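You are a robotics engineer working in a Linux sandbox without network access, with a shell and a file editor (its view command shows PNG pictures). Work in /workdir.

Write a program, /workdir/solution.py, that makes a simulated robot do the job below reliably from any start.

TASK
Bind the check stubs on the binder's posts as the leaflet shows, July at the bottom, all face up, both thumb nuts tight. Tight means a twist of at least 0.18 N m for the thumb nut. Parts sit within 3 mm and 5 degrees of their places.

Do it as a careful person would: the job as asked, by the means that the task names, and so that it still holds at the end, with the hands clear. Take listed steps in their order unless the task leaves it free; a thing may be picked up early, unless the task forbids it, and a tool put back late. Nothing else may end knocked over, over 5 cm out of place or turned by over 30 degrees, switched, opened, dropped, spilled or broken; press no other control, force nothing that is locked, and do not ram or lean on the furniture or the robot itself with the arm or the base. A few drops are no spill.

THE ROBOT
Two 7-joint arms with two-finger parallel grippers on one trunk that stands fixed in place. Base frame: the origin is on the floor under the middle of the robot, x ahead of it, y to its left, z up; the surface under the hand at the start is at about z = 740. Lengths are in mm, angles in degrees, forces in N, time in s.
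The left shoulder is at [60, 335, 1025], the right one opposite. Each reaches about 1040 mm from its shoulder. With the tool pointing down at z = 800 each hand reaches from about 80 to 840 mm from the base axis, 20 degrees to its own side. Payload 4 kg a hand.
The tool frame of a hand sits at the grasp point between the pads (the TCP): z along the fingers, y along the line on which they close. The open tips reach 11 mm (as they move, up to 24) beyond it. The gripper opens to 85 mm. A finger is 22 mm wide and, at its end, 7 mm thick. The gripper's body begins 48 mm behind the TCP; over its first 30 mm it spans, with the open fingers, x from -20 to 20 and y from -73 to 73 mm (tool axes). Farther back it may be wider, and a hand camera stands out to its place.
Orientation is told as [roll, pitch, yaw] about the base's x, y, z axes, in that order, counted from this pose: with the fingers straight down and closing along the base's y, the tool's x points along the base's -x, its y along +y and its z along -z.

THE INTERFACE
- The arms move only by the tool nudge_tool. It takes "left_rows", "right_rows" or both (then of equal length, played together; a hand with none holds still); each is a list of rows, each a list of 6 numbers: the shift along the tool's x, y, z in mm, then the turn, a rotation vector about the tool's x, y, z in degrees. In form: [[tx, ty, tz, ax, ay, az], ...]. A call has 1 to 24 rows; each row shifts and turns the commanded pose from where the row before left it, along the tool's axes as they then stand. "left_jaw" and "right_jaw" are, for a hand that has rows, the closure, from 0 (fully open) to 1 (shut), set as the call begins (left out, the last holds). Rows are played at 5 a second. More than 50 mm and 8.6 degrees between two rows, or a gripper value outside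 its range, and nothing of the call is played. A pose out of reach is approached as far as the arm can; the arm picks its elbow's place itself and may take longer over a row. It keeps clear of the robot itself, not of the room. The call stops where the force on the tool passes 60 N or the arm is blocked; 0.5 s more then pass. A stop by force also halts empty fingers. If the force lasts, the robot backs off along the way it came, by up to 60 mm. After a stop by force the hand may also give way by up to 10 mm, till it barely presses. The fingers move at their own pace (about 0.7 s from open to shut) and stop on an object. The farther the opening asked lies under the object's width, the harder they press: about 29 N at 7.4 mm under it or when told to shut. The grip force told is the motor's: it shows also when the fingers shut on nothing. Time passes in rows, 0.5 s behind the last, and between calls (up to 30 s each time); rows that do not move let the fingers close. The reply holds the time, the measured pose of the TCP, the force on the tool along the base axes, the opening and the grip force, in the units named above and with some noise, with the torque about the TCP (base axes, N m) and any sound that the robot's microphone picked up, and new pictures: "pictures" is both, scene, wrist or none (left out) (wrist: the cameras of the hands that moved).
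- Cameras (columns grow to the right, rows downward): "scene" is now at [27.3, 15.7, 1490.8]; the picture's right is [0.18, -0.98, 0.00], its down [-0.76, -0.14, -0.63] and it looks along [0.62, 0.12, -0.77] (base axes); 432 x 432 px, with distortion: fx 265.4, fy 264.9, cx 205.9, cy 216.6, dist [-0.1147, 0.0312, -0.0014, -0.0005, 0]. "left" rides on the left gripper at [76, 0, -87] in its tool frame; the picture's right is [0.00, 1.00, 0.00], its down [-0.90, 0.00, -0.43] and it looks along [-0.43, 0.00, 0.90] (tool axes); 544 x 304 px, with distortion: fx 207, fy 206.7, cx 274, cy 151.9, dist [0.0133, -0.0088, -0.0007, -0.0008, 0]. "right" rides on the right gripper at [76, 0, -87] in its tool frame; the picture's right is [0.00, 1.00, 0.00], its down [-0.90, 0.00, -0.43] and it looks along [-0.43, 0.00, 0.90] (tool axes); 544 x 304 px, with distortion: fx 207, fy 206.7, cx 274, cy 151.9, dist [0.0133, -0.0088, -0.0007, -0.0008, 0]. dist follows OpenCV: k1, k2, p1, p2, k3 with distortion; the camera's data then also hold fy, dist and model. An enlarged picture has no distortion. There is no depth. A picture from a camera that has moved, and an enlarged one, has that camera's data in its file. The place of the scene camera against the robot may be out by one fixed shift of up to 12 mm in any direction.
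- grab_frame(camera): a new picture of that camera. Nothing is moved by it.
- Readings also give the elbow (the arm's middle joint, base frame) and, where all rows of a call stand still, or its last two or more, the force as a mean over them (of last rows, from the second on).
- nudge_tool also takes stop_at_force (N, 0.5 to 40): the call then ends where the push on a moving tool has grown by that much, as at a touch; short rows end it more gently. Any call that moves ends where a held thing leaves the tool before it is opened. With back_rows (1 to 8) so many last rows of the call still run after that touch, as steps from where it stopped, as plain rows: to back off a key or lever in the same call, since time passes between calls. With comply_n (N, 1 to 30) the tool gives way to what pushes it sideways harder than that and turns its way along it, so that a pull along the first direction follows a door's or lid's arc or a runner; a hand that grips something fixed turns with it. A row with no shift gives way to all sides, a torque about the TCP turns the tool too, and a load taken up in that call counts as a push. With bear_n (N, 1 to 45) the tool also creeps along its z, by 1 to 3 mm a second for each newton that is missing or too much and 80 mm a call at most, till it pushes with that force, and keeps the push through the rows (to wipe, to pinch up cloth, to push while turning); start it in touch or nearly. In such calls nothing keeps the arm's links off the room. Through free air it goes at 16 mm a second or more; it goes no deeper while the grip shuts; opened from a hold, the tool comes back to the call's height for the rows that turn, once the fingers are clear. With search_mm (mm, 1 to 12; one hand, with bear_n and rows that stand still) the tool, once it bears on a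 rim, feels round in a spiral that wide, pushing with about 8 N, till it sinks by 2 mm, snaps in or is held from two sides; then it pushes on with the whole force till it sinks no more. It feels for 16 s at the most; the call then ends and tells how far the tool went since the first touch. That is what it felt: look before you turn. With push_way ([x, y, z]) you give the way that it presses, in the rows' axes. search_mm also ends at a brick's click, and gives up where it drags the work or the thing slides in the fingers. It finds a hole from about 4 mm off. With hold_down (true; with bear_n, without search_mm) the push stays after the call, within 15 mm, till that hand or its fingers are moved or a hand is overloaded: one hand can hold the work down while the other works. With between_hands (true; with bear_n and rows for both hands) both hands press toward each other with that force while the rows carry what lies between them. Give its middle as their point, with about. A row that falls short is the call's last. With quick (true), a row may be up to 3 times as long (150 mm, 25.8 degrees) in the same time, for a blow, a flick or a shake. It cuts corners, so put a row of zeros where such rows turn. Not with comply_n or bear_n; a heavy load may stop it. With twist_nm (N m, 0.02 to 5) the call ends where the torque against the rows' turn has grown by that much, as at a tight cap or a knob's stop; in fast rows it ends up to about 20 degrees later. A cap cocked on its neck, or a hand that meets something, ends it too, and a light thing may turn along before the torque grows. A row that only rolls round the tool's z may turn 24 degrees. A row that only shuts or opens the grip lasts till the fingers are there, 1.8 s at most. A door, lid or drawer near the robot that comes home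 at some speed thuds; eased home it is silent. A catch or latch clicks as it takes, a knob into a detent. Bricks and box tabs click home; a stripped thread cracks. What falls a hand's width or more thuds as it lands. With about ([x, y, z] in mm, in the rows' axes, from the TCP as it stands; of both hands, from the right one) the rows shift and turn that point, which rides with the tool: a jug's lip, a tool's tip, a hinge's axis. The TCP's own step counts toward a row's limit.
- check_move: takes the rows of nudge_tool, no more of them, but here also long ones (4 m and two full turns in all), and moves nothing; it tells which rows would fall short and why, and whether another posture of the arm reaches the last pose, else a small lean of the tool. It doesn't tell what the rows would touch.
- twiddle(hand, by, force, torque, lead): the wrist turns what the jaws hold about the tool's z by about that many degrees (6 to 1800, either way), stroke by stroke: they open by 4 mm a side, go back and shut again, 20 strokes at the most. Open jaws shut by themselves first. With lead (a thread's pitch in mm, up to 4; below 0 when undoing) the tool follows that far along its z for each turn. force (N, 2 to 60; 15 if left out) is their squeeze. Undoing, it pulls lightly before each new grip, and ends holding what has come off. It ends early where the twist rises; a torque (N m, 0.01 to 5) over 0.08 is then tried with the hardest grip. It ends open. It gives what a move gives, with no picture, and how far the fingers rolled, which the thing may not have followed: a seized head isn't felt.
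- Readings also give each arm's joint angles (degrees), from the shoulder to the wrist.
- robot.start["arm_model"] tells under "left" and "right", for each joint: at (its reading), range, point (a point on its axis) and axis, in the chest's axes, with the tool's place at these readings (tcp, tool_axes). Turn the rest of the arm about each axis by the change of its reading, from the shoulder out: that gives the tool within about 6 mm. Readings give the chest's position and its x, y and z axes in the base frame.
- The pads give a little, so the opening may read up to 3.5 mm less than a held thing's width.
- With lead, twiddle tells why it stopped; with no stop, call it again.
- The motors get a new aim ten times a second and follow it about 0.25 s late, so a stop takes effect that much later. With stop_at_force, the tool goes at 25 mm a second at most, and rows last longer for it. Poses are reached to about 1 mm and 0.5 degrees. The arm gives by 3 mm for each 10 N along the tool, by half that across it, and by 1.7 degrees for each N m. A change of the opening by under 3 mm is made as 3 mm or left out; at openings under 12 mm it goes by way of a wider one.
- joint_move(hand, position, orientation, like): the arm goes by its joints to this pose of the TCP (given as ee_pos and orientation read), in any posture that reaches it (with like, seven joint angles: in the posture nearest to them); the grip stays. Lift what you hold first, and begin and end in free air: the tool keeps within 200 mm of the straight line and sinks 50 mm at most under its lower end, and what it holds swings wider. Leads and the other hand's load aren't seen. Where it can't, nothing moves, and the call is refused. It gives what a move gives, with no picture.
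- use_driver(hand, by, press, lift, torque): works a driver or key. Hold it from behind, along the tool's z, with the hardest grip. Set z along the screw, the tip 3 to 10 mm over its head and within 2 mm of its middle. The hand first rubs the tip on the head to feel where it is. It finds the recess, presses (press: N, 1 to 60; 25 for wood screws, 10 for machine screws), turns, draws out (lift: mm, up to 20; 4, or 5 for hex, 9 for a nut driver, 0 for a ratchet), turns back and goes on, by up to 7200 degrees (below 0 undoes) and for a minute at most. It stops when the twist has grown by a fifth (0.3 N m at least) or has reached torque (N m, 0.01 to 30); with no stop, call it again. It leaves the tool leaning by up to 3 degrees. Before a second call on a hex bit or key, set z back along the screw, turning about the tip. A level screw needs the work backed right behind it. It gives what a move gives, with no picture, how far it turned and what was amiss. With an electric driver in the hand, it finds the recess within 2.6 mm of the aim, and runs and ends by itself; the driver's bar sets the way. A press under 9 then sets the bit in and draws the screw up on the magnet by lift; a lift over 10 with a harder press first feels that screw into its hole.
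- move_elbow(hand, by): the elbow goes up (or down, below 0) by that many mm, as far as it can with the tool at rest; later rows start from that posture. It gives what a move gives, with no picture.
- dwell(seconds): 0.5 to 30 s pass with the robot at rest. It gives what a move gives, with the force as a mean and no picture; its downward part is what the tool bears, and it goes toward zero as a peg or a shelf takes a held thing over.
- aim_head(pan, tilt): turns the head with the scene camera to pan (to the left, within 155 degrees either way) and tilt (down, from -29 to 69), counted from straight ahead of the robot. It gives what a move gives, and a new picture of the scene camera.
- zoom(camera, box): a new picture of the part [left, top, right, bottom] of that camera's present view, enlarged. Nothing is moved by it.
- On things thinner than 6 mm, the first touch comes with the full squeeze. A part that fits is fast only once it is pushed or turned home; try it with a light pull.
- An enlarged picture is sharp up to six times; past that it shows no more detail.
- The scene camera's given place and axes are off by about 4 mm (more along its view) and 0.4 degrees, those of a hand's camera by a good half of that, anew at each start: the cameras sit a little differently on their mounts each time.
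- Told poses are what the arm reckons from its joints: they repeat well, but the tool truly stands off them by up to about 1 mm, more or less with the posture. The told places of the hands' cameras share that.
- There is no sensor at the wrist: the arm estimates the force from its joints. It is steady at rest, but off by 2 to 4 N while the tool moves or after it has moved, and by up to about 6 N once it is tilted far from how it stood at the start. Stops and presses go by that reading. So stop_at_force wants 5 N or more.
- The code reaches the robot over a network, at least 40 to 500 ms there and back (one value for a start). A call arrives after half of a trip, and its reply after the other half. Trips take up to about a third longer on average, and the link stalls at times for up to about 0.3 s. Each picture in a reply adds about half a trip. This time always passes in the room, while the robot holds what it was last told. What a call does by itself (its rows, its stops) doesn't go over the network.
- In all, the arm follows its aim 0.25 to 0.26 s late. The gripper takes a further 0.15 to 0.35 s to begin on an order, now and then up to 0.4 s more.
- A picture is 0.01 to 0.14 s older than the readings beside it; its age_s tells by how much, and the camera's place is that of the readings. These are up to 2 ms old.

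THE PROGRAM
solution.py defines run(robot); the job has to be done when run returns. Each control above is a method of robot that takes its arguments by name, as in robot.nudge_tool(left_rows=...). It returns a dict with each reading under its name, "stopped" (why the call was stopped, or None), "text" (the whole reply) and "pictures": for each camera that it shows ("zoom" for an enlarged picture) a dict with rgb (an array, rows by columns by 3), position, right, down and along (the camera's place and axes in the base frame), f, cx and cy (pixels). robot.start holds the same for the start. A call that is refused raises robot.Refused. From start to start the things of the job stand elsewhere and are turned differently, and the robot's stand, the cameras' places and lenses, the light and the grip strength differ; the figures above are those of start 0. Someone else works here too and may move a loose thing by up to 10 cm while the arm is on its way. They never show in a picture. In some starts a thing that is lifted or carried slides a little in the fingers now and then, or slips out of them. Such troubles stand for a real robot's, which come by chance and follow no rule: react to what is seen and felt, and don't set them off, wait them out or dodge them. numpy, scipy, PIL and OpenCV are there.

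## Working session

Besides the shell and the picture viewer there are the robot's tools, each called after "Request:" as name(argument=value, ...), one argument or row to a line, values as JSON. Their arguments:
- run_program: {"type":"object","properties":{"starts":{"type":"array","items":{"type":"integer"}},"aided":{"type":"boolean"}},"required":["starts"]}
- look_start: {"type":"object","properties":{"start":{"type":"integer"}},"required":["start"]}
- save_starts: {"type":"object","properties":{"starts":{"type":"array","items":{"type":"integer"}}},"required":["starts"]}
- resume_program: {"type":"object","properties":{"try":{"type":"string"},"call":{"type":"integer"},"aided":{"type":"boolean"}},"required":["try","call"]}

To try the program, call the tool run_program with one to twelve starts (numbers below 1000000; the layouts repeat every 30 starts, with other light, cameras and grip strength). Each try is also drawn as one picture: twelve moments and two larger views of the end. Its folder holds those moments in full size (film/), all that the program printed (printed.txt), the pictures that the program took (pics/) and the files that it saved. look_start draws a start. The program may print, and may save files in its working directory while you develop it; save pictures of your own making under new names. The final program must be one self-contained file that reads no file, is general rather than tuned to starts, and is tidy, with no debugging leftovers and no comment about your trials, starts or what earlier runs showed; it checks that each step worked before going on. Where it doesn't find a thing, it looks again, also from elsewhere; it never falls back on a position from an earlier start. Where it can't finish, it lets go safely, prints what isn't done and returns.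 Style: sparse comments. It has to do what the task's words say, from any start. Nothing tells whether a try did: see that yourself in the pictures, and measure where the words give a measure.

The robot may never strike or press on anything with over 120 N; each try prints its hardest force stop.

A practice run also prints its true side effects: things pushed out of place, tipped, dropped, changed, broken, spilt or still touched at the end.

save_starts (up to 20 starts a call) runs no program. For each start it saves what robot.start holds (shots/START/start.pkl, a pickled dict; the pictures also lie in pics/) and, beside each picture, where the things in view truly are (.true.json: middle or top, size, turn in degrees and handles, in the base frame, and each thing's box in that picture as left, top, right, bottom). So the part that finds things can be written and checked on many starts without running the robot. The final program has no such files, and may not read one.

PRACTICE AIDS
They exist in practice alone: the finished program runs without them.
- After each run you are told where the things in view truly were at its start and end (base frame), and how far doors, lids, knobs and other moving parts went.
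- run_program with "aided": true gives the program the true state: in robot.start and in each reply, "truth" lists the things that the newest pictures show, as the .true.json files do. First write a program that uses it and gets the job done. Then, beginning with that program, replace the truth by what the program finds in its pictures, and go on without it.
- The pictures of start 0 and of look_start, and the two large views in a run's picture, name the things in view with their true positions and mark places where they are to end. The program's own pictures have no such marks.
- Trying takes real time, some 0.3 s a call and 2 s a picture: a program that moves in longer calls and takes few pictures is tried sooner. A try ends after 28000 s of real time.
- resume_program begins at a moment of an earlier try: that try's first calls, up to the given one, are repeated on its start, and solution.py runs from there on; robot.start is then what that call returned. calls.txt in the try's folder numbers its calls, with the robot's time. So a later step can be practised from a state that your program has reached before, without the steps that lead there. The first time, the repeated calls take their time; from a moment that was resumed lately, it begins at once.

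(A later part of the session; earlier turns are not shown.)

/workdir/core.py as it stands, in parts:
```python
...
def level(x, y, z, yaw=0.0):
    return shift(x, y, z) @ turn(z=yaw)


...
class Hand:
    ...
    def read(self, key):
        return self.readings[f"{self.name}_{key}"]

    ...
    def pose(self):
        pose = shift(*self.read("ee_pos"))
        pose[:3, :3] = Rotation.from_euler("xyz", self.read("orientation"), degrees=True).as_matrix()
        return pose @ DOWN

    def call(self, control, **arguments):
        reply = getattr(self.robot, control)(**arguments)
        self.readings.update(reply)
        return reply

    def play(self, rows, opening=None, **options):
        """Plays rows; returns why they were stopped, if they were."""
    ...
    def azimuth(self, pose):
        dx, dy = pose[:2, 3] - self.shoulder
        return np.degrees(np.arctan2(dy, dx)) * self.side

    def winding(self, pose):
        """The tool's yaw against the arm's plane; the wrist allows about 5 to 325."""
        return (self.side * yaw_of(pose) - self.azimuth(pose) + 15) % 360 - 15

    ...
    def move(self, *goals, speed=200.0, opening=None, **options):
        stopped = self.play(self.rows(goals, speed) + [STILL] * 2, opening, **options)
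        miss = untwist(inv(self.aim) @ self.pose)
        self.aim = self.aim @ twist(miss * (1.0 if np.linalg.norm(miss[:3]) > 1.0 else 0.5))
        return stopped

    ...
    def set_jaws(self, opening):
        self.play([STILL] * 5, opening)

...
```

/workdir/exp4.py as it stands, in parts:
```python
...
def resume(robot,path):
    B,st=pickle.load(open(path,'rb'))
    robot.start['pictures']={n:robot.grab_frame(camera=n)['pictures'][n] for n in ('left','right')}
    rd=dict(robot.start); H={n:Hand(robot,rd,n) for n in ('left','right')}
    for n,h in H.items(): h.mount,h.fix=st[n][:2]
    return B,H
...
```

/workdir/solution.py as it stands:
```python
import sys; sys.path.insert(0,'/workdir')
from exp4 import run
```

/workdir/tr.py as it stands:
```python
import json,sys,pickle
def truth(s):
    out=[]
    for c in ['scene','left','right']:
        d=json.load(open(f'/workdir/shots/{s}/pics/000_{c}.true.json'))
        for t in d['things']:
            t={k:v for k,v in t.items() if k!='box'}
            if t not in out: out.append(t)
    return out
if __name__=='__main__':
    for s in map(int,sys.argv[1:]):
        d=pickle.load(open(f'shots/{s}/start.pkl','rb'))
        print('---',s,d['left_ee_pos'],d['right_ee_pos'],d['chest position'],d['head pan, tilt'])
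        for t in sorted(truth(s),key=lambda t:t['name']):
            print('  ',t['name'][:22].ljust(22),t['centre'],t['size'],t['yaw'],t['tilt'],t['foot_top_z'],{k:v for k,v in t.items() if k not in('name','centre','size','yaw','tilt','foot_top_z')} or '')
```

View /workdir/runs/012_start0/film.png

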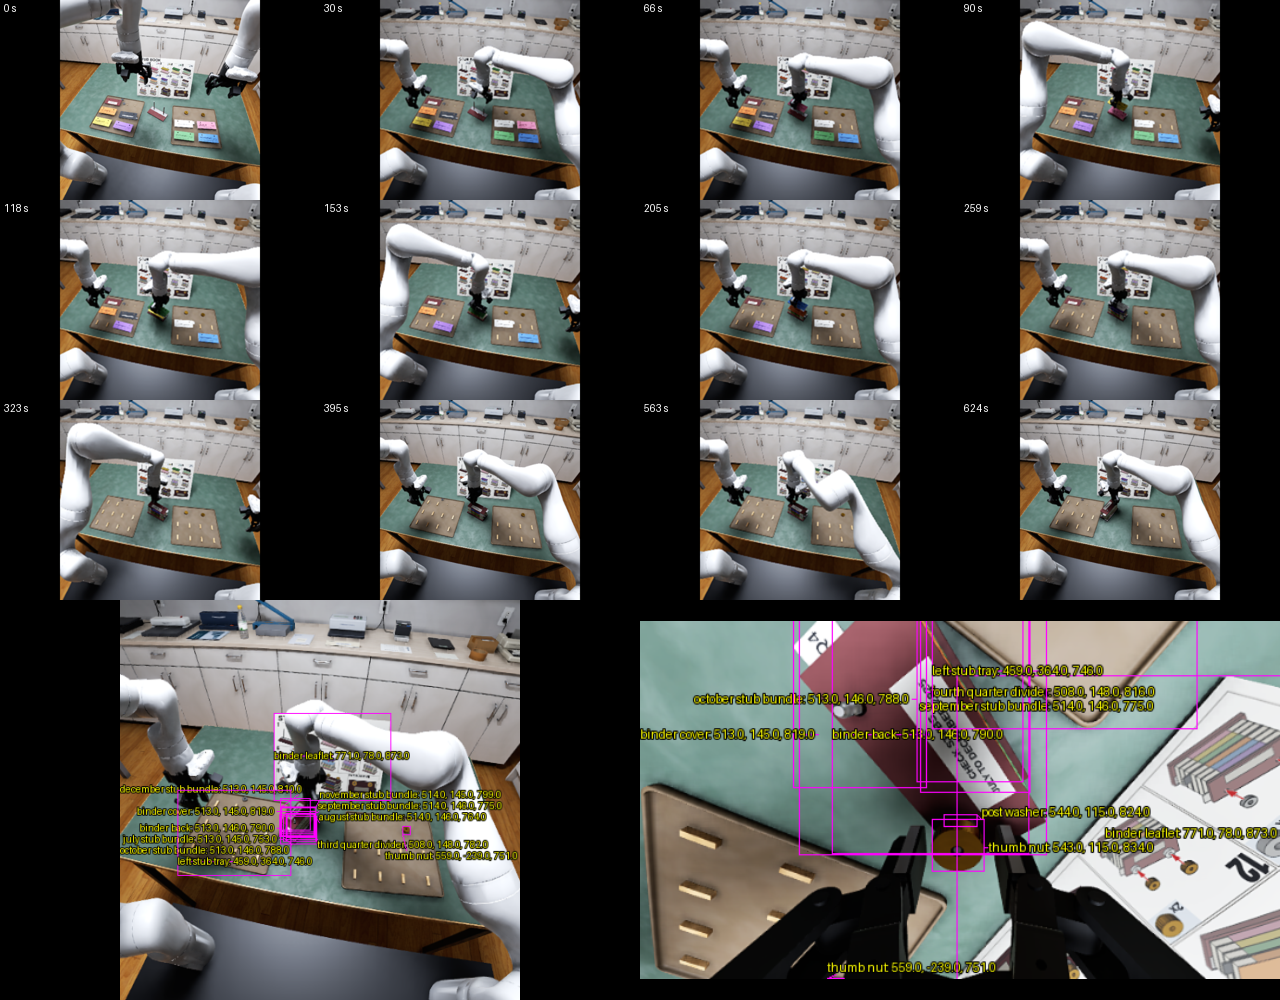

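```bash
cd /workdir && ls runs/012_start0 runs/012_start0/pics runs/012_start0/film runs/002_start1/pics; ls pics | head -50; python3 tr.py 0 1
```

```text
runs/002_start1/pics:
000_left.json
000_left.png
000_right.json
000_right.png
000_scene.json
000_scene.png

runs/012_start0:
calls.txt
film
film.png
pics
printed.txt
solution.py

runs/012_start0/film:
00_0s.png
01_30s.png
02_66s.png
03_90s.png
04_118s.png
05_153s.png
06_205s.png
07_259s.png
08_323s.png
09_395s.png
10_563s.png
11_624s.png

runs/012_start0/pics:
243_left.json
243_left.png
244_right.json
244_right.png
246_zoom.json
246_zoom.png
253_scene.json
253_scene.png
254_right.json
254_right.png
257_scene.json
257_scene.png
258_right.json
258_right.png
261_scene.json
261_scene.png
262_right.json
262_right.png
265_scene.json
265_scene.png
266_right.json
266_right.png
269_scene.json
269_scene.png
270_right.json
270_right.png
a.png
b.png
m_scene.png
--- 0 [423.8, 176.9, 1124.2] [419.4, -189.9, 1118.2] [0.0, 0.1, 1024.9] [10.6, 50.7]
   august stub bundle     [368.0, 445.0, 757.0] [125.0, 54.0, 11.0] -91.0 0 [752.0, 763.0] 
   binder back            [516.0, 87.0, 790.0] [137.0, 66.0, 100.0] -113.0 0 [740.0, 840.0] 
   binder cover           [552.0, 441.0, 754.0] [127.0, 56.0, 4.0] -91.0 0 [752.0, 756.0] 
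   december stub bundle   [365.0, 291.0, 757.0] [125.0, 54.0, 11.0] -94.0 0 [752.0, 763.0] 
   fourth quarter divider [464.0, -108.0, 753.0] [137.0, 54.0, 2.0] -84.0 0 [752.0, 754.0] 
   july stub bundle       [473.0, -256.0, 757.0] [125.0, 54.0, 11.0] -84.0 0 [752.0, 763.0] 
   left stub tray         [458.0, 363.0, 746.0] [320.0, 300.0, 12.0] -91.0 0 [740.0, 752.0] 
   november stub bundle   [381.0, -262.0, 757.0] [125.0, 54.0, 11.0] -87.0 0 [752.0, 763.0] 
   october stub bundle    [460.0, 443.0, 757.0] [125.0, 54.0, 11.0] -90.0 0 [752.0, 763.0] 
   post washer            [555.0, 354.0, 747.0] [21.0, 21.0, 6.0] 99.0 0 [744.0, 750.0] 
   post washer            [591.0, 381.0, 747.0] [21.0, 21.0, 6.0] -2.0 0 [744.0, 750.0] 
   right stub tray        [468.0, -182.0, 746.0] [320.0, 300.0, 12.0] -86.0 0 [740.0, 752.0] 
   september stub bundle  [371.0, -108.0, 757.0] [125.0, 54.0, 11.0] -88.0 0 [752.0, 763.0] 
   third quarter divider  [457.0, 283.0, 753.0] [137.0, 54.0, 2.0] -88.0 0 [752.0, 754.0] 
   thumb nut              [556.0, -117.0, 751.0] [26.0, 26.0, 14.0] 94.0 0 [744.0, 758.0] 
   thumb nut              [559.0, -239.0, 751.0] [26.0, 26.0, 14.0] -163.0 0 [744.0, 758.0] 
--- 1 [449.1, 99.1, 1079.8] [446.0, -311.5, 1040.6] [0.2, 0.1, 1024.9] [4.1, 49.8]
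   august stub bundle     [328.0, 350.0, 757.0] [125.0, 54.0, 11.0] -90.0 0 [752.0, 763.0] 
   binder back            [428.0, 13.0, 790.0] [137.0, 66.0, 100.0] 71.0 0 [740.0, 840.0] 
   binder cover           [512.0, 350.0, 754.0] [127.0, 56.0, 4.0] -90.0 0 [752.0, 756.0] 
   december stub bundle   [328.0, 196.0, 757.0] [125.0, 54.0, 11.0] -93.0 0 [752.0, 763.0] 
   fourth quarter divider [401.0, -177.0, 753.0] [137.0, 54.0, 2.0] -87.0 0 [752.0, 754.0] 
   july stub bundle       [403.0, -325.0, 757.0] [125.0, 54.0, 11.0] -87.0 0 [752.0, 763.0] 
   left stub tray         [420.0, 270.0, 746.0] [320.0, 300.0, 12.0] -90.0 0 [740.0, 752.0] 
   november stub bundle   [311.0, -326.0, 757.0] [125.0, 54.0, 11.0] -90.0 0 [752.0, 763.0] 
   october stub bundle    [420.0, 350.0, 757.0] [125.0, 54.0, 11.0] -89.0 0 [752.0, 763.0] 
   post washer            [652.0, 302.0, 743.0] [21.0, 21.0, 6.0] -130.0 0 [740.0, 746.0] 
   post washer            [509.0, 204.0, 747.0] [21.0, 21.0, 6.0] -105.0 0 [744.0, 750.0] 
   right stub tray        [402.0, -251.0, 746.0] [320.0, 300.0, 12.0] -89.0 0 [740.0, 752.0] 
   september stub bundle  [308.0, -172.0, 757.0] [125.0, 54.0, 11.0] -91.0 0 [752.0, 763.0] 
   third quarter divider  [420.0, 190.0, 753.0] [137.0, 54.0, 2.0] -87.0 0 [752.0, 754.0] 
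   thumb nut              [627.0, -250.0, 747.0] [26.0, 26.0, 14.0] -7.0 0 [740.0, 754.0] 
   thumb nut              [471.0, -265.0, 751.0] [26.0, 26.0, 14.0] -76.0 0 [744.0, 758.0] 
```

```bash
cd /workdir && cat > exp5.py <<'EOF'
from exp4 import *
def pm(h,t):
    r=h.readings
    print(f"t={r['t']} {t}:",h.read('ee_pos'),h.read('orientation'),'w',round(h.winding(h.pose)),'F',h.read('force'),'M',h.read('moment'),'o',h.read('opening'),h.read('gripper_force'),(r['stopped'] or '')[:90], [l for l in r['text'].split('\n') if 'sound' in l or 'heard' in l])
def tru(robot):
    T=robot.grab_frame(camera='right')['truth']
    print('   ',sorted({(t['name'],*t['centre'],t['yaw'],t['tilt']) for t in T if (t['name'] in('thumb nut','binder back') and t['centre'][2]>780)}))
def roll(h,by,step,**o):
    n=int(abs(by)/step)+1
    return h.play([[0,0,0,0,0,by/n]]*n,**o)
def run(robot):
    B,H=resume(robot,'/workdir/runs/009_start0/state.pkl'); h=H['right']
    pm(h,'start')
    xy=h.pose[:2,3]; z=h.pose[2,3]
    az=h.azimuth(h.pose)
    def at(w,z): return level(*xy,z,h.side*(w+az))@DOWN
    first=True
    total=0
    for k in range(8):
        w0=h.winding(h.pose)
        if not first:
            h.set_jaws(38); h.move(at(w0,z)); roll(h,-(w0-25),23); h.move(at(25,z)); 
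            w0=25
            h.set_jaws(18); pm(h,'shut')
        first=False
        if total>1700: break
        st=roll(h,305-w0,23,twist_nm=0.12); pm(h,f'stroke {k}')
        total+=h.winding(h.pose)-w0; z=858.5-total/360
        print('   total',total); tru(robot)
        if st: break
    pickle.dump((B,{n:(h.mount,h.fix,h.aim) for n,h in H.items()}),open('state.pkl','wb'))
    for k in range(12):
        st=roll(h,20,4,twist_nm=0.25,bear_n=20); pm(h,f'tight {k}'); tru(robot)
        if st: break
EOF
echo "import sys; sys.path.insert(0,'/workdir')
from exp5 import run" > solution.py
```

```text
(no output)
```

Request:
resume_program(
  try="012_start0",
  call=214,
  aided=true,
)

```text
start 0: the program ran to its end; ended at 449 s after 27 calls; force stops 0; side effects: stub cover is still touched; stub nut is still touched; picture: runs/013_start0/film.png
truly, at the start (base frame, mm): binder back middle [516.0, 87.0, 790.0], turned -113.0 degrees; july stub bundle middle [473.0, -256.0, 757.0], turned -84.0 degrees; august stub bundle middle [368.0, 445.0, 757.0], turned -91.0 degrees; september stub bundle middle [371.0, -108.0, 757.0], turned -88.0 degrees; third quarter divider middle [457.0, 283.0, 753.0], turned -88.0 degrees; october stub bundle middle [460.0, 443.0, 757.0], turned -90.0 degrees; november stub bundle middle [381.0, -262.0, 757.0], turned -87.0 degrees; december stub bundle middle [365.0, 291.0, 757.0], turned -94.0 degrees; fourth quarter divider middle [464.0, -108.0, 753.0], turned -84.0 degrees; binder cover middle [552.0, 441.0, 754.0], turned -91.0 degrees; post washer middle [555.0, 354.0, 747.0], turned 99.0 degrees; post washer middle [591.0, 381.0, 747.0], turned -2.0 degrees; thumb nut middle [556.0, -117.0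, 751.0], turned 94.0 degrees; thumb nut middle [559.0, -239.0, 751.0], turned -163.0 degrees; right stub tray middle [468.0, -182.0, 746.0], turned -86.0 degrees; left stub tray middle [458.0, 363.0, 746.0], turned -91.0 degrees
truly, at the end (base frame, mm): binder back middle [516.0, 87.0, 790.0], turned -113.0 degrees; july stub bundle middle [517.0, 88.0, 753.0], turned -113.0 degrees; august stub bundle middle [516.0, 88.0, 764.0], turned -113.0 degrees; september stub bundle middle [516.0, 88.0, 775.0], turned -113.0 degrees; third quarter divider middle [514.0, 82.0, 782.0], turned -114.0 degrees; october stub bundle middle [516.0, 87.0, 788.0], turned -114.0 degrees; november stub bundle middle [517.0, 88.0, 799.0], turned -113.0 degrees; december stub bundle middle [517.0, 88.0, 810.0], turned -113.0 degrees; fourth quarter divider middle [515.0, 82.0, 817.0], turned -113.0 degrees; binder cover middle [517.0, 88.0, 820.0], turned -113.0 degrees; post washer middle [547.0, 118.0, 825.0], turned -124.0 degrees; post washer middle [592.0, 380.0, 747.0], turned -7.0 degrees; thumb nut middle [547.0, 118.0, 838.0], turned -69.0 degrees; thumb nut middle [559.0, -239.0, 751.0], turned -163.0 degrees; binder leaflet middle [771.0, 78.0, 873.0], turned -85.0 degrees; left stub tray middle [458.0, 363.0, 746.0], turned -91.0 degrees
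t=394.6 start: [545.8, 116.8, 858.3] [-0.1, 0.0, -123.5] w 166 F [1.1, 0.7, 0.4] M [-0.15, 0.21, 0.1] o 26.1 28.3 stopped in row 16 (right hand): the force on the tool changed by as much as was asked; the []
t=397.9 stroke 0: [546.4, 117.0, 857.8] [-0.1, 0.0, 97.8] w 305 F [1.6, 3.1, -0.8] M [-0.24, -0.19, -0.08] o 25.7 28.1  []
   total 138.67737859378144
    [('binder back', 516.0, 86.0, 790.0, -114.0, 0), ('thumb nut', 547.0, 116.0, 840.0, -167.0, 0)]
t=410.0 shut: [546.7, 115.8, 858.4] [-0.2, -0.1, 17.8] w 25 F [0.6, -1.6, -0.9] M [-0.25, 0.16, 0.06] o 26.1 27.8  []
t=415.1 stroke 1: [545.8, 116.9, 857.8] [-0.1, -0.1, 98.0] w 305 F [0.2, -0.5, 0.0] M [0.12, 0.12, -0.1] o 26.1 28.3  []
   total 418.60708134562884
    [('binder back', 516.0, 88.0, 790.0, -113.0, 0), ('thumb nut', 546.0, 118.0, 839.0, -87.0, 0)]
t=427.3 shut: [545.9, 117.5, 856.6] [0.1, -0.1, 17.9] w 25 F [0.3, 1.6, -2.0] M [-0.12, 0.06, 0.08] o 25.4 22.3  []
t=432.4 stroke 2: [546.4, 117.1, 856.1] [-0.1, -0.1, 98.0] w 305 F [2.7, 1.2, -0.9] M [-0.16, 0.34, 0.11] o 24.2 16.5  []
   total 698.5141595296448
    [('binder back', 516.0, 87.0, 790.0, -113.0, 0), ('thumb nut', 546.0, 118.0, 838.0, -13.0, 0)]
t=444.7 shut: [546.1, 116.9, 856.4] [0.1, 0.2, 18.2] w 25 F [-2.2, 2.0, 0.5] M [-0.19, -0.23, -0.06] o 25.4 22.5  []
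t=446.4 stroke 3: [546.0, 117.7, 856.0] [-0.1, 0.3, -28.4] w 71 F [2.6, 0.9, -1.8] M [-0.14, 0.48, -0.08] o 24.2 17.0 stopped in row 3 (right hand): the torque grew by the amount asked; the commanded pose is  []
   total 744.8819434743797
    [('binder back', 516.0, 87.0, 790.0, -113.0, 0), ('thumb nut', 547.0, 118.0, 838.0, -51.0, 0)]
t=449.1 tight 0: [546.4, 117.4, 844.3] [0.1, 0.2, -46.7] w 90 F [0.3, 1.2, 0.3] M [-0.15, 0.12, -0.03] o 23.8 14.9 stopped in row 6 (right hand): the torque grew by the amount asked; the commanded pose is  []
    [('binder back', 516.0, 87.0, 790.0, -113.0, 0), ('thumb nut', 547.0, 118.0, 838.0, -69.0, 0)]
```

```bash
cd /workdir && cat > exp5.py <<'EOF'
from exp4 import *
def pm(h,t):
    r=h.readings
    print(f"t={r['t']} {t}:",h.read('ee_pos'),'w',round(h.winding(h.pose),1),'F',h.read('force'),'Mz',h.read('moment')[2],'o',h.read('opening'),h.read('gripper_force'),(r['stopped'] or '')[:60], [l for l in r['text'].split('\n') if 'sound' in l or 'heard' in l] or '')
def tru(robot):
    T=robot.grab_frame(camera='right')['truth']
    print('   ',sorted({(t['name'][:6],*t['centre'],t['yaw']) for t in T if (t['name'] in('thumb nut','binder back') and t['centre'][2]>780)}))
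def roll(h,by,step,**o):
    n=int(abs(by)/step)+1
    return h.play([[0,0,0,0,0,by/n]]*n,**o)
def run(robot):
    B,H=resume(robot,'/workdir/runs/009_start0/state.pkl'); h=H['right']
    xy=h.pose[:2,3]; z=h.pose[2,3]
    az=h.azimuth(h.pose)
    def at(w,z): return level(*xy,z,h.side*(w+az))@DOWN
    total=0
    for k in range(7):
        w0=h.winding(h.pose)
        if k:
            h.play([STILL]*3,38); roll(h,-(w0-25),23); h.move(at(25,z)); w0=25
        h.play([STILL]*4,0)
        st=roll(h,305-w0,23); pm(h,f'stroke {k}')
        total+=h.winding(h.pose)-w0; z=858.5-total/360
    print('   total',total); tru(robot)
    h.play([STILL]*3,38); roll(h,-280,23); h.move(at(25,z+2)); h.play([STILL]*4,0); pm(h,'ready')
EOF
```

```text
(no output)
```

Request:
resume_program(
  try="012_start0",
  call=214,
  aided=true,
)

```text
start 0: the program ran to its end; ended at 505 s after 39 calls; force stops 0; side effects: stub nut is still touched; picture: runs/014_start0/film.png
truly, at the start (base frame, mm): binder back middle [516.0, 87.0, 790.0], turned -113.0 degrees; july stub bundle middle [473.0, -256.0, 757.0], turned -84.0 degrees; august stub bundle middle [368.0, 445.0, 757.0], turned -91.0 degrees; september stub bundle middle [371.0, -108.0, 757.0], turned -88.0 degrees; third quarter divider middle [457.0, 283.0, 753.0], turned -88.0 degrees; october stub bundle middle [460.0, 443.0, 757.0], turned -90.0 degrees; november stub bundle middle [381.0, -262.0, 757.0], turned -87.0 degrees; december stub bundle middle [365.0, 291.0, 757.0], turned -94.0 degrees; fourth quarter divider middle [464.0, -108.0, 753.0], turned -84.0 degrees; binder cover middle [552.0, 441.0, 754.0], turned -91.0 degrees; post washer middle [555.0, 354.0, 747.0], turned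 99.0 degrees; post washer middle [591.0, 381.0, 747.0], turned -2.0 degrees; thumb nut middle [556.0, -117.0, 751.0], turned 94.0 degrees; thumb nut middle [559.0, -239.0, 751.0], turned -163.0 degrees; right stub tray middle [468.0, -182.0, 746.0], turned -86.0 degrees; left stub tray middle [458.0, 363.0, 746.0], turned -91.0 degrees
truly, at the end (base frame, mm): binder back middle [515.0, 89.0, 790.0], turned -114.0 degrees; july stub bundle middle [516.0, 89.0, 753.0], turned -114.0 degrees; august stub bundle middle [515.0, 90.0, 764.0], turned -114.0 degrees; september stub bundle middle [515.0, 90.0, 775.0], turned -114.0 degrees; third quarter divider middle [513.0, 84.0, 782.0], turned -115.0 degrees; october stub bundle middle [515.0, 89.0, 788.0], turned -115.0 degrees; november stub bundle middle [516.0, 89.0, 799.0], turned -114.0 degrees; december stub bundle middle [515.0, 89.0, 810.0], turned -114.0 degrees; fourth quarter divider middle [513.0, 84.0, 817.0], turned -114.0 degrees; binder cover middle [515.0, 89.0, 820.0], turned -114.0 degrees; post washer middle [546.0, 119.0, 825.0], turned -125.0 degrees; post washer middle [592.0, 380.0, 747.0], turned -7.0 degrees; thumb nut middle [546.0, 119.0, 835.0], turned -14.0 degrees; thumb nut middle [559.0, -239.0, 751.0], turned -163.0 degrees; binder leaflet middle [771.0, 78.0, 873.0], turned -85.0 degrees; left stub tray middle [458.0, 363.0, 746.0], turned -91.0 degrees
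t=399.4 stroke 0: [546.5, 117.4, 858.0] w 305.1 F [2.5, 2.2, -2.8] Mz 0.02 o 25.7 28.2  
t=414.5 stroke 1: [545.0, 116.2, 857.8] w 305.2 F [-1.3, -1.1, -1.5] Mz 0.01 o 26.1 29.1  
t=430.4 stroke 2: [546.4, 116.1, 856.8] w 304.9 F [1.9, 2.0, -1.0] Mz 0.01 o 24.2 29.0  
t=446.6 stroke 3: [545.9, 116.8, 855.4] w 305.2 F [2.2, -0.7, -1.7] Mz 0.07 o 24.2 29.2  
t=462.3 stroke 4: [546.1, 116.6, 855.2] w 305.0 F [3.0, 1.1, -2.7] Mz 0.03 o 24.2 28.9  
t=479.0 stroke 5: [546.2, 115.9, 854.0] w 305.1 F [0.5, 2.2, -1.3] Mz 0.03 o 24.2 29.5  
t=494.6 stroke 6: [545.6, 116.4, 853.1] w 305.2 F [-1.5, 0.0, -0.8] Mz 0.05 o 24.2 29.1  
   total 1819.4360679442304
    [('binder', 515.0, 89.0, 790.0, -114.0), ('thumb ', 545.0, 119.0, 835.0, -16.0)]
t=505.1 ready: [545.7, 117.6, 855.7] w 25.1 F [3.0, 5.9, 0.3] Mz 0.03 o 25.4 28.6
```

```bash
cd /workdir && tail -3 runs/014_start0/calls.txt && cat > exp6.py <<'EOF'
from exp5 import *
def run(robot):
    B,H=resume(robot,'/workdir/runs/009_start0/state.pkl'); h=H['right']
    xy=h.pose[:2,3]; z=h.pose[2,3]
    az=h.azimuth(h.pose)
    def at(w,z): return level(*xy,z,h.side*(w+az))@DOWN
    def regrip(w):
        h.play([STILL]*4,38); pm(h,'opened'); h.aim=h.pose; h.move(at(h.winding(h.pose),z)); roll(h,w-h.winding(h.pose),23); h.move(at(w,z)); h.play([STILL]*4,0); pm(h,'shut')
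    for k in range(3):
        st=roll(h,280,8,twist_nm=0.25,bear_n=12); pm(h,f'stroke {k}'); tru(robot)
        regrip(25)
        if st: break
    for k in range(4):
        st=roll(h,10,2,bear_n=12); pm(h,f'more {k}'); tru(robot)
    regrip(25); tru(robot)
    for k in range(4):
        st=roll(h,4,1); pm(h,f'free {k}'); tru(robot)
    regrip(25); tru(robot)
EOF
echo "import sys; sys.path.insert(0,'/workdir')
from exp6 import run" > solution.py
```

```text
251 501.8 s nudge_tool
252 503.2 s nudge_tool
253 505.1 s nudge_tool
```

Request:
resume_program(
  try="014_start0",
  call=253,
  aided=true,
)

```text
start 0: the program ran to its end; ended at 573 s after 45 calls; force stops 0; side effects: stub nut is still touched; picture: runs/015_start0/film.png
truly, at the start (base frame, mm): binder back middle [516.0, 87.0, 790.0], turned -113.0 degrees; july stub bundle middle [473.0, -256.0, 757.0], turned -84.0 degrees; august stub bundle middle [368.0, 445.0, 757.0], turned -91.0 degrees; september stub bundle middle [371.0, -108.0, 757.0], turned -88.0 degrees; third quarter divider middle [457.0, 283.0, 753.0], turned -88.0 degrees; october stub bundle middle [460.0, 443.0, 757.0], turned -90.0 degrees; november stub bundle middle [381.0, -262.0, 757.0], turned -87.0 degrees; december stub bundle middle [365.0, 291.0, 757.0], turned -94.0 degrees; fourth quarter divider middle [464.0, -108.0, 753.0], turned -84.0 degrees; binder cover middle [552.0, 441.0, 754.0], turned -91.0 degrees; post washer middle [555.0, 354.0, 747.0], turned 99.0 degrees; post washer middle [591.0, 381.0, 747.0], turned -2.0 degrees; thumb nut middle [556.0, -117.0, 751.0], turned 94.0 degrees; thumb nut middle [559.0, -239.0, 751.0], turned -163.0 degrees; right stub tray middle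 [468.0, -182.0, 746.0], turned -86.0 degrees; left stub tray middle [458.0, 363.0, 746.0], turned -91.0 degrees
truly, at the end (base frame, mm): binder back middle [516.0, 89.0, 790.0], turned -115.0 degrees; july stub bundle middle [517.0, 90.0, 753.0], turned -115.0 degrees; august stub bundle middle [516.0, 90.0, 764.0], turned -115.0 degrees; september stub bundle middle [516.0, 90.0, 775.0], turned -115.0 degrees; third quarter divider middle [514.0, 84.0, 782.0], turned -116.0 degrees; october stub bundle middle [516.0, 89.0, 788.0], turned -116.0 degrees; november stub bundle middle [517.0, 90.0, 799.0], turned -115.0 degrees; december stub bundle middle [516.0, 89.0, 810.0], turned -115.0 degrees; fourth quarter divider middle [514.0, 85.0, 817.0], turned -115.0 degrees; binder cover middle [516.0, 90.0, 820.0], turned -115.0 degrees; post washer middle [547.0, 119.0, 824.0], turned -127.0 degrees; post washer middle [592.0, 380.0, 747.0], turned -7.0 degrees; thumb nut middle [548.0, 119.0, 834.0], turned -38.0 degrees; thumb nut middle [559.0, -239.0, 751.0], turned -163.0 degrees; binder leaflet middle [771.0, 78.0, 873.0], turned -85.0 degrees; left stub tray middle [458.0, 363.0, 746.0], turned -91.0 degrees
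), ('thumb ', 546.0, 119.0, 834.0, 75.0)]
t=517.6 opened: [546.5, 117.6, 853.3] w 305.2 F [0.9, 1.9, -1.1] Mz 0.02 o 38.2 0.2  
t=527.6 shut: [545.9, 117.7, 855.5] w 24.9 F [1.5, 3.0, 0.3] Mz -0.05 o 25.4 28.6  
t=531.7 stroke 1: [546.8, 117.8, 854.6] w 96.4 F [1.8, 2.5, 0.8] Mz -0.01 o 24.2 28.6 stopped in row 10 (right hand): the torque grew by the amoun 
    [('binder', 515.0, 89.0, 790.0, -114.0), ('thumb ', 547.0, 119.0, 834.0, 14.0)]
t=533.8 opened: [546.8, 117.8, 854.6] w 96.1 F [2.2, 2.9, 0.2] Mz 0.05 o 38.2 0.0  
t=540.5 shut: [545.7, 118.0, 856.1] w 24.9 F [1.6, 0.5, 2.7] Mz 0.0 o 26.1 29.1  
t=542.4 more 0: [545.8, 118.2, 856.0] w 34.6 F [-2.0, -3.6, 11.3] Mz 0.08 o 26.1 28.9  
    [('binder', 516.0, 89.0, 790.0, -114.0), ('thumb ', 547.0, 119.0, 834.0, 5.0)]
t=544.5 more 1: [546.1, 118.5, 855.9] w 44.6 F [-1.7, -0.4, 10.6] Mz 0.14 o 26.1 28.4  
    [('binder', 516.0, 89.0, 790.0, -114.0), ('thumb ', 547.0, 119.0, 834.0, -4.0)]
t=546.6 more 2: [546.2, 118.7, 855.6] w 54.6 F [-2.0, -1.2, 11.8] Mz 0.13 o 26.1 29.1  
    [('binder', 516.0, 90.0, 790.0, -114.0), ('thumb ', 547.0, 119.0, 834.0, -14.0)]
t=548.8 more 3: [546.1, 118.9, 855.1] w 64.8 F [-0.1, -2.5, 13.5] Mz 0.02 o 26.1 28.9  
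    [('binder', 516.0, 90.0, 790.0, -115.0), ('thumb ', 547.0, 119.0, 834.0, -23.0)]
t=551.4 opened: [546.1, 118.9, 855.1] w 64.7 F [1.0, -0.8, 0.7] Mz -0.07 o 37.8 0.0  
t=557.4 shut: [546.1, 118.1, 855.5] w 24.9 F [-0.6, 2.5, -1.2] Mz -0.04 o 26.1 27.9  
    [('binder', 516.0, 90.0, 790.0, -115.0), ('thumb ', 547.0, 119.0, 834.0, -23.0)]
t=559.4 free 0: [546.3, 117.9, 855.5] w 28.5 F [0.5, 2.9, -1.7] Mz 0.09 o 26.1 28.7  
    [('binder', 516.0, 89.0, 790.0, -115.0), ('thumb ', 547.0, 119.0, 834.0, -26.0)]
t=561.3 free 1: [546.3, 118.0, 855.5] w 32.7 F [0.8, 1.9, -0.8] Mz -0.02 o 26.1 28.6  
    [('binder', 516.0, 89.0, 790.0, -115.0), ('thumb ', 547.0, 119.0, 834.0, -30.0)]
t=563.2 free 2: [546.3, 118.1, 855.5] w 36.5 F [-0.5, 2.9, -0.7] Mz 0.03 o 26.1 28.7  
    [('binder', 516.0, 89.0, 790.0, -115.0), ('thumb ', 547.0, 119.0, 834.0, -34.0)]
t=565.1 free 3: [546.7, 117.8, 855.5] w 40.7 F [1.0, -0.1, -0.6] Mz 0.07 o 26.1 28.0  
    [('binder', 516.0, 89.0, 790.0, -115.0), ('thumb ', 548.0, 119.0, 834.0, -38.0)]
t=567.3 opened: [546.7, 117.8, 855.5] w 40.7 F [0.9, -0.2, -0.6] Mz -0.01 o 37.8 0.2  
t=572.7 shut: [545.9, 117.5, 855.9] w 24.9 F [0.0, 0.1, -0.6] Mz -0.01 o 25.7 28.7  
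    [('binder', 516.0, 89.0, 790.0, -115.0), ('thumb ', 548.0, 119.0, 834.0, -38.0)]
```

```bash
cd /workdir && tail -3 runs/015_start0/calls.txt && cat > exp6.py <<'EOF'
from exp5 import *
def run(robot):
    B,H=resume(robot,'/workdir/runs/009_start0/state.pkl'); h=H['right']
    xy=h.pose[:2,3]; z=h.pose[2,3]
    az=h.azimuth(h.pose)
    def at(w,z): return level(*xy,z,h.side*(w+az))@DOWN
    def regrip(w):
        h.play([STILL]*4,38); pm(h,'opened'); h.aim=h.pose; h.move(at(h.winding(h.pose),z)); roll(h,w-h.winding(h.pose),23); h.move(at(w,z)); h.play([STILL]*4,0); pm(h,'shut')
    for k in range(16):
        st=roll(h,10,2,bear_n=12); pm(h,f'more {k}'); tru(robot)
    regrip(25); tru(robot)
    for k in range(4):
        st=roll(h,4,1); pm(h,f'free {k}'); tru(robot)
    regrip(25); tru(robot)
EOF
```

```text
296 570.8 s nudge_tool
297 572.7 s nudge_tool
298 572.9 s grab_frame
```

Request:
resume_program(
  try="015_start0",
  call=297,
  aided=true,
)

```text
start 0: the program ran to its end; ended at 634 s after 54 calls; force stops 0; side effects: stub nut is still touched; picture: runs/016_start0/film.png
truly, at the start (base frame, mm): binder back middle [516.0, 87.0, 790.0], turned -113.0 degrees; july stub bundle middle [473.0, -256.0, 757.0], turned -84.0 degrees; august stub bundle middle [368.0, 445.0, 757.0], turned -91.0 degrees; september stub bundle middle [371.0, -108.0, 757.0], turned -88.0 degrees; third quarter divider middle [457.0, 283.0, 753.0], turned -88.0 degrees; october stub bundle middle [460.0, 443.0, 757.0], turned -90.0 degrees; november stub bundle middle [381.0, -262.0, 757.0], turned -87.0 degrees; december stub bundle middle [365.0, 291.0, 757.0], turned -94.0 degrees; fourth quarter divider middle [464.0, -108.0, 753.0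], turned -84.0 degrees; binder cover middle [552.0, 441.0, 754.0], turned -91.0 degrees; post washer middle [555.0, 354.0, 747.0], turned 99.0 degrees; post washer middle [591.0, 381.0, 747.0], turned -2.0 degrees; thumb nut middle [556.0, -117.0, 751.0], turned 94.0 degrees; thumb nut middle [559.0, -239.0, 751.0], turned -163.0 degrees; right stub tray middle [468.0, -182.0, 746.0], turned -86.0 degrees; left stub tray middle [458.0, 363.0, 746.0], turned -91.0 degrees
truly, at the end (base frame, mm): binder back middle [517.0, 90.0, 790.0], turned -116.0 degrees; july stub bundle middle [518.0, 90.0, 753.0], turned -117.0 degrees; august stub bundle middle [517.0, 90.0, 764.0], turned -117.0 degrees; september stub bundle middle [517.0, 91.0, 775.0], turned -116.0 degrees; third quarter divider middle [515.0, 84.0, 782.0], turned -117.0 degrees; october stub bundle middle [517.0, 89.0, 788.0], turned -117.0 degrees; november stub bundle middle [518.0, 90.0, 799.0], turned -116.0 degrees; december stub bundle middle [517.0, 90.0, 810.0], turned -116.0 degrees; fourth quarter divider middle [515.0, 85.0, 816.0], turned -116.0 degrees; binder cover middle [517.0, 90.0, 819.0], turned -116.0 degrees; post washer middle [549.0, 119.0, 824.0], turned -128.0 degrees; post washer middle [592.0, 380.0, 747.0], turned -7.0 degrees; thumb nut middle [549.0, 118.0, 834.0], turned -167.0 degrees; thumb nut middle [559.0, -239.0, 751.0], turned -163.0 degrees; binder leaflet middle [771.0, 78.0, 873.0], turned -85.0 degrees; left stub tray middle [458.0, 363.0, 746.0], turned -91.0 degrees
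('binder', 516.0, 90.0, 790.0, -115.0), ('thumb ', 548.0, 119.0, 834.0, -126.0)]
t=594.6 more 9: [547.3, 120.2, 853.9] w 125.2 F [2.7, 1.4, 11.4] Mz 0.06 o 25.7 28.7  
    [('binder', 516.0, 90.0, 790.0, -115.0), ('thumb ', 548.0, 119.0, 834.0, -135.0)]
t=596.8 more 10: [547.8, 120.0, 853.4] w 134.8 F [2.1, -0.1, 11.3] Mz 0.19 o 25.7 28.9  
    [('binder', 516.0, 90.0, 790.0, -115.0), ('thumb ', 548.0, 119.0, 834.0, -143.0)]
t=598.9 more 11: [547.9, 119.9, 851.6] w 145.2 F [2.0, 1.9, 10.3] Mz 0.1 o 26.1 29.2  
    [('binder', 516.0, 90.0, 790.0, -115.0), ('thumb ', 548.0, 119.0, 834.0, -145.0)]
t=601.0 more 12: [548.0, 119.7, 849.4] w 155.1 F [3.4, 1.2, 10.8] Mz -0.01 o 25.4 28.3  
    [('binder', 516.0, 90.0, 790.0, -115.0), ('thumb ', 548.0, 119.0, 834.0, -145.0)]
t=603.1 more 13: [548.2, 119.9, 847.7] w 165.0 F [5.1, 0.8, 12.5] Mz 0.18 o 24.2 29.0  
    [('binder', 516.0, 90.0, 790.0, -115.0), ('thumb ', 547.0, 119.0, 834.0, -145.0)]
t=605.3 more 14: [548.3, 119.7, 847.4] w 175.0 F [5.4, 1.9, 10.7] Mz 0.22 o 24.2 28.6  
    [('binder', 516.0, 90.0, 790.0, -115.0), ('thumb ', 547.0, 119.0, 834.0, -154.0)]
t=607.5 more 15: [548.4, 119.5, 847.2] w 184.7 F [5.2, 0.0, 12.0] Mz 0.13 o 24.2 28.9  
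    [('binder', 516.0, 90.0, 790.0, -115.0), ('thumb ', 547.0, 119.0, 834.0, -163.0)]
t=610.0 opened: [548.4, 119.5, 847.3] w 184.7 F [2.7, 2.4, 0.0] Mz -0.09 o 37.8 0.1  
t=617.8 shut: [546.0, 118.0, 856.1] w 25.1 F [1.4, 3.0, -0.5] Mz -0.01 o 26.1 28.8  
    [('binder', 516.0, 90.0, 790.0, -116.0), ('thumb ', 547.0, 119.0, 834.0, -163.0)]
t=619.7 free 0: [545.7, 117.9, 856.1] w 28.5 F [1.3, 2.4, 0.8] Mz 0.19 o 26.1 28.6  
    [('binder', 516.0, 90.0, 790.0, -116.0), ('thumb ', 547.0, 119.0, 834.0, -165.0)]
t=621.6 free 1: [545.4, 117.9, 856.0] w 32.8 F [-2.2, 0.3, -1.1] Mz 0.13 o 26.1 29.0  
    [('binder', 516.0, 90.0, 790.0, -116.0), ('thumb ', 548.0, 119.0, 834.0, -166.0)]
t=623.5 free 2: [546.4, 117.2, 856.0] w 36.8 F [0.5, -0.6, -2.2] Mz 0.08 o 25.7 29.0  
    [('binder', 517.0, 89.0, 790.0, -117.0), ('thumb ', 549.0, 118.0, 834.0, -167.0)]
t=625.5 free 3: [546.1, 117.3, 856.0] w 40.5 F [1.2, 0.9, 0.5] Mz 0.06 o 25.7 29.0  
    [('binder', 517.0, 89.0, 790.0, -117.0), ('thumb ', 549.0, 118.0, 834.0, -167.0)]
t=627.6 opened: [546.1, 117.4, 856.0] w 41.0 F [-0.2, 0.8, 0.8] Mz 0.01 o 38.2 0.1  
t=633.4 shut: [545.6, 116.3, 856.0] w 24.9 F [1.2, -1.5, 0.3] Mz -0.04 o 26.1 28.0  
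    [('binder', 517.0, 90.0, 790.0, -116.0), ('thumb ', 549.0, 118.0, 834.0, -167.0)]
```

```bash
cd /workdir && cut -c1-150 runs/016_start0/printed.txt | head -24; ls runs/016_start0/pics | tail -4; sed -n 1,8p runs/016_start0/calls.txt
```

```text
t=575.1 more 0: [545.8, 117.9, 856.0] w 34.8 F [0.6, -2.4, 11.5] Mz 0.17 o 25.7 29.0  
    [('binder', 516.0, 89.0, 790.0, -115.0), ('thumb ', 548.0, 119.0, 834.0, -48.0)]
t=577.2 more 1: [545.8, 118.1, 855.8] w 44.7 F [0.4, -3.1, 9.4] Mz 0.22 o 25.7 29.1  
    [('binder', 516.0, 89.0, 790.0, -115.0), ('thumb ', 548.0, 119.0, 834.0, -58.0)]
t=579.4 more 2: [545.9, 118.5, 855.7] w 54.9 F [2.1, -0.3, 9.3] Mz 0.23 o 25.7 28.9  
    [('binder', 516.0, 90.0, 790.0, -115.0), ('thumb ', 548.0, 119.0, 834.0, -68.0)]
t=581.5 more 3: [545.6, 118.9, 855.5] w 65.1 F [2.0, -2.0, 12.3] Mz 0.14 o 25.7 28.3  
    [('binder', 516.0, 90.0, 790.0, -115.0), ('thumb ', 548.0, 119.0, 834.0, -78.0)]
t=583.7 more 4: [545.8, 119.3, 855.3] w 75.1 F [2.5, -2.1, 9.9] Mz 0.2 o 25.7 28.9  
    [('binder', 516.0, 90.0, 790.0, -115.0), ('thumb ', 548.0, 119.0, 834.0, -88.0)]
t=586.0 more 5: [546.2, 119.6, 854.8] w 84.8 F [-0.6, 1.1, 11.7] Mz 0.13 o 25.7 29.3  
    [('binder', 516.0, 90.0, 790.0, -115.0), ('thumb ', 548.0, 119.0, 834.0, -97.0)]
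t=588.2 more 6: [546.3, 119.8, 854.6] w 94.6 F [2.8, -0.7, 11.1] Mz 0.19 o 25.7 28.8  
    [('binder', 516.0, 90.0, 790.0, -115.0), ('thumb ', 548.0, 119.0, 834.0, -107.0)]
t=590.4 more 7: [546.7, 120.0, 854.3] w 105.0 F [3.7, -0.6, 11.0] Mz 0.14 o 25.7 28.7  
    [('binder', 516.0, 90.0, 790.0, -115.0), ('thumb ', 548.0, 119.0, 834.0, -117.0)]
t=592.5 more 8: [547.1, 120.2, 854.2] w 114.8 F [2.7, 1.2, 12.9] Mz 0.15 o 25.7 28.8  
    [('binder', 516.0, 90.0, 790.0, -115.0), ('thumb ', 548.0, 119.0, 834.0, -126.0)]
t=594.6 more 9: [547.3, 120.2, 853.9] w 125.2 F [2.7, 1.4, 11.4] Mz 0.06 o 25.7 28.7  
    [('binder', 516.0, 90.0, 790.0, -115.0), ('thumb ', 548.0, 119.0, 834.0, -135.0)]
t=596.8 more 10: [547.8, 120.0, 853.4] w 134.8 F [2.1, -0.1, 11.3] Mz 0.19 o 25.7 28.9  
    [('binder', 516.0, 90.0, 790.0, -115.0), ('thumb ', 548.0, 119.0, 834.0, -143.0)]
t=598.9 more 11: [547.9, 119.9, 851.6] w 145.2 F [2.0, 1.9, 10.3] Mz 0.1 o 26.1 29.2  
    [('binder', 516.0, 90.0, 790.0, -115.0), ('thumb ', 548.0, 119.0, 834.0, -145.0)]
397_right.json
397_right.png
403_right.json
403_right.png
1 3.5 s joint_move
2 6.4 s joint_move
3 9.7 s nudge_tool
4 9.9 s zoom
5 10.2 s zoom
6 13.9 s nudge_tool
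7 14.1 s zoom
8 14.6 s zoom
```

```bash
cd /workdir && cat > exp6.py <<'EOF'
from exp5 import *
def avg(h,n=8):
    m=[h.call('dwell',seconds=0.5)[h.name+'_moment'][2] for _ in range(n)]
    return np.mean(m),np.std(m)
def tr2(robot):
    T=robot.grab_frame(camera='right')['truth']
    return [(t['yaw']) for n in('thumb nut','binder back') for t in T if (t['name']==n and t['centre'][2]>780)]
def run(robot):
    B,H=resume(robot,'/workdir/runs/009_start0/state.pkl'); h=H['right']
    xy=h.pose[:2,3]; z=h.pose[2,3]
    az=h.azimuth(h.pose)
    def at(w,z): return level(*xy,z,h.side*(w+az))@DOWN
    h.play([STILL]*4,38); h.move(at(25-12,z)); h.play([STILL]*4,0); pm(h,'shut')
    for k in range(14):
        roll(h,15,3); a=avg(h); o=h.read('opening'); f=h.read('force')[2]; y=tr2(robot)
        h.play([STILL]*4,38); b=avg(h)
        print(f'{k} w {h.winding(h.pose):.1f} o {o} fz {f} held {a[0]:.3f}+-{a[1]:.3f} open {b[0]:.3f}+-{b[1]:.3f} diff {a[0]-b[0]:.3f}',y,h.read('ee_pos'))
        h.move(at(h.winding(h.pose),z)); h.play([STILL]*4,0)
EOF
```

```text
(no output)
```

Request:
resume_program(
  try="015_start0",
  call=297,
  aided=true,
)

```text
start 0: the program ran to its end; ended at 948 s after 299 calls; force stops 0; side effects: stub nut is still touched; picture: runs/017_start0/film.png
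truly, at the start (base frame, mm): binder back middle [516.0, 87.0, 790.0], turned -113.0 degrees; july stub bundle middle [473.0, -256.0, 757.0], turned -84.0 degrees; august stub bundle middle [368.0, 445.0, 757.0], turned -91.0 degrees; september stub bundle middle [371.0, -108.0, 757.0], turned -88.0 degrees; third quarter divider middle [457.0, 283.0, 753.0], turned -88.0 degrees; october stub bundle middle [460.0, 443.0, 757.0], turned -90.0 degrees; november stub bundle middle [381.0, -262.0, 757.0], turned -87.0 degrees; december stub bundle middle [365.0, 291.0, 757.0], turned -94.0 degrees; fourth quarter divider middle [464.0, -108.0, 753.0], turned -84.0 degrees; binder cover middle [552.0, 441.0, 754.0], turned -91.0 degrees; post washer middle [555.0, 354.0, 747.0], turned 99.0 degrees; post washer middle [591.0, 381.0, 747.0], turned -2.0 degrees; thumb nut middle [556.0, -117.0, 751.0], turned 94.0 degrees; thumb nut middle [559.0, -239.0, 751.0], turned -163.0 degrees; right stub tray middle [468.0, -182.0, 746.0], turned -86.0 degrees; left stub tray middle [458.0, 363.0, 746.0], turned -91.0 degrees
truly, at the end (base frame, mm): binder back middle [502.0, 136.0, 790.0], turned 178.0 degrees; july stub bundle middle [503.0, 135.0, 753.0], turned 178.0 degrees; august stub bundle middle [503.0, 136.0, 764.0], turned 178.0 degrees; september stub bundle middle [503.0, 137.0, 775.0], turned 178.0 degrees; third quarter divider middle [496.0, 136.0, 782.0], turned 177.0 degrees; october stub bundle middle [502.0, 136.0, 788.0], turned 177.0 degrees; november stub bundle middle [503.0, 136.0, 799.0], turned 178.0 degrees; december stub bundle middle [502.0, 136.0, 810.0], turned 178.0 degrees; fourth quarter divider middle [497.0, 136.0, 816.0], turned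 178.0 degrees; binder cover middle [502.0, 136.0, 819.0], turned 178.0 degrees; post washer middle [542.0, 119.0, 824.0], turned 165.0 degrees; post washer middle [592.0, 380.0, 747.0], turned -7.0 degrees; thumb nut middle [542.0, 118.0, 834.0], turned 115.0 degrees; thumb nut middle [559.0, -239.0, 751.0], turned -163.0 degrees; binder leaflet middle [771.0, 78.0, 873.0], turned -85.0 degrees; left stub tray middle [458.0, 363.0, 746.0], turned -91.0 degrees
t=578.4 shut: [546.1, 117.1, 856.1] w 13.0 F [1.3, -0.9, -0.3] Mz 0.12 o 24.2 28.7  
0 w 28.1 o 24.2 fz -0.8 held 0.033+-0.032 open 0.024+-0.005 diff 0.009 [-52.0, -115.0] [545.2, 117.4, 856.3]
1 w 43.0 o 24.2 fz -1.2 held 0.025+-0.017 open -0.029+-0.003 diff 0.054 [-67.0, -115.0] [545.2, 117.8, 856.3]
2 w 58.2 o 24.2 fz -0.8 held 0.050+-0.014 open 0.007+-0.004 diff 0.043 [-82.0, -115.0] [545.5, 118.0, 856.1]
3 w 73.2 o 24.2 fz -0.4 held 0.098+-0.029 open 0.038+-0.007 diff 0.060 [-97.0, -116.0] [546.3, 117.8, 856.0]
4 w 88.3 o 24.2 fz -0.8 held 0.119+-0.017 open 0.022+-0.007 diff 0.096 [-112.0, -116.0] [546.5, 117.3, 855.8]
5 w 103.5 o 24.2 fz 0.4 held 0.050+-0.032 open 0.007+-0.004 diff 0.043 [-127.0, -117.0] [546.4, 116.8, 855.8]
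6 w 118.8 o 24.2 fz 0.5 held 0.118+-0.029 open 0.009+-0.006 diff 0.109 [-142.0, -117.0] [546.0, 117.0, 855.8]
7 w 133.7 o 24.2 fz -1.4 held 0.004+-0.037 open -0.084+-0.005 diff 0.087 [-157.0, -118.0] [545.7, 117.4, 856.8]
8 w 148.6 o 24.2 fz -0.5 held 0.110+-0.025 open 0.041+-0.006 diff 0.069 [-172.0, -118.0] [545.8, 116.9, 855.5]
9 w 163.4 o 24.6 fz -1.0 held 0.081+-0.031 open -0.028+-0.007 diff 0.109 [174.0, -124.0] [545.6, 117.0, 855.5]
10 w 178.6 o 24.6 fz 0.8 held 0.158+-0.020 open 0.022+-0.004 diff 0.135 [159.0, -138.0] [546.3, 117.3, 855.9]
11 w 193.9 o 24.6 fz -0.8 held 0.341+-0.031 open 0.156+-0.005 diff 0.185 [144.0, -153.0] [546.0, 117.4, 856.9]
12 w 208.6 o 24.6 fz -2.4 held 0.207+-0.022 open 0.036+-0.005 diff 0.171 [129.0, -168.0] [546.1, 117.3, 856.2]
13 w 223.7 o 24.6 fz -0.8 held 0.118+-0.032 open -0.109+-0.006 diff 0.226 [115.0, 178.0] [545.9, 117.7, 856.1]
```

```bash
cd /workdir && cat > exp6.py <<'EOF'
from exp5 import *
def ser(h,n=4):
    return [h.read('moment')[2]]+[h.call('dwell',seconds=0.5)[h.name+'_moment'][2] for _ in range(n)]
def tr2(robot):
    T=robot.grab_frame(camera='right')['truth']
    return [(t['yaw']) for n in('thumb nut','binder back') for t in T if (t['name']==n and t['centre'][2]>780)]
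def run(robot):
    B,H=resume(robot,'/workdir/runs/009_start0/state.pkl'); h=H['right']
    xy=h.pose[:2,3]; z=h.pose[2,3]
    az=h.azimuth(h.pose)
    def at(w,z): return level(*xy,z,h.side*(w+az))@DOWN
    h.play([STILL]*4,38); h.move(at(25-12,z)); h.play([STILL]*4,0); pm(h,'shut')
    for k,by in enumerate([45]*9):
        roll(h,by,5,bear_n=12); f=h.read('force')[2]; o=h.read('opening'); g=h.read('gripper_force'); t=[l for l in h.readings['text'].split('\n') if 'crack' in l]; a=ser(h,3 if k%3==2 else 0); 
        h.play([STILL]*3,38); b=ser(h,1); y=tr2(robot)
        print(f'{k} w {h.winding(h.pose):.1f} o {o} {g} fz {f} held {a} open {b} diff {a[0]-b[0]:.3f}',y,h.read('ee_pos'),t)
        h.aim=h.pose; h.move(at(h.winding(h.pose),z)); h.move(at(13+45*(k%3),z)); h.play([STILL]*4,0)
EOF
```

```text
(no output)
```

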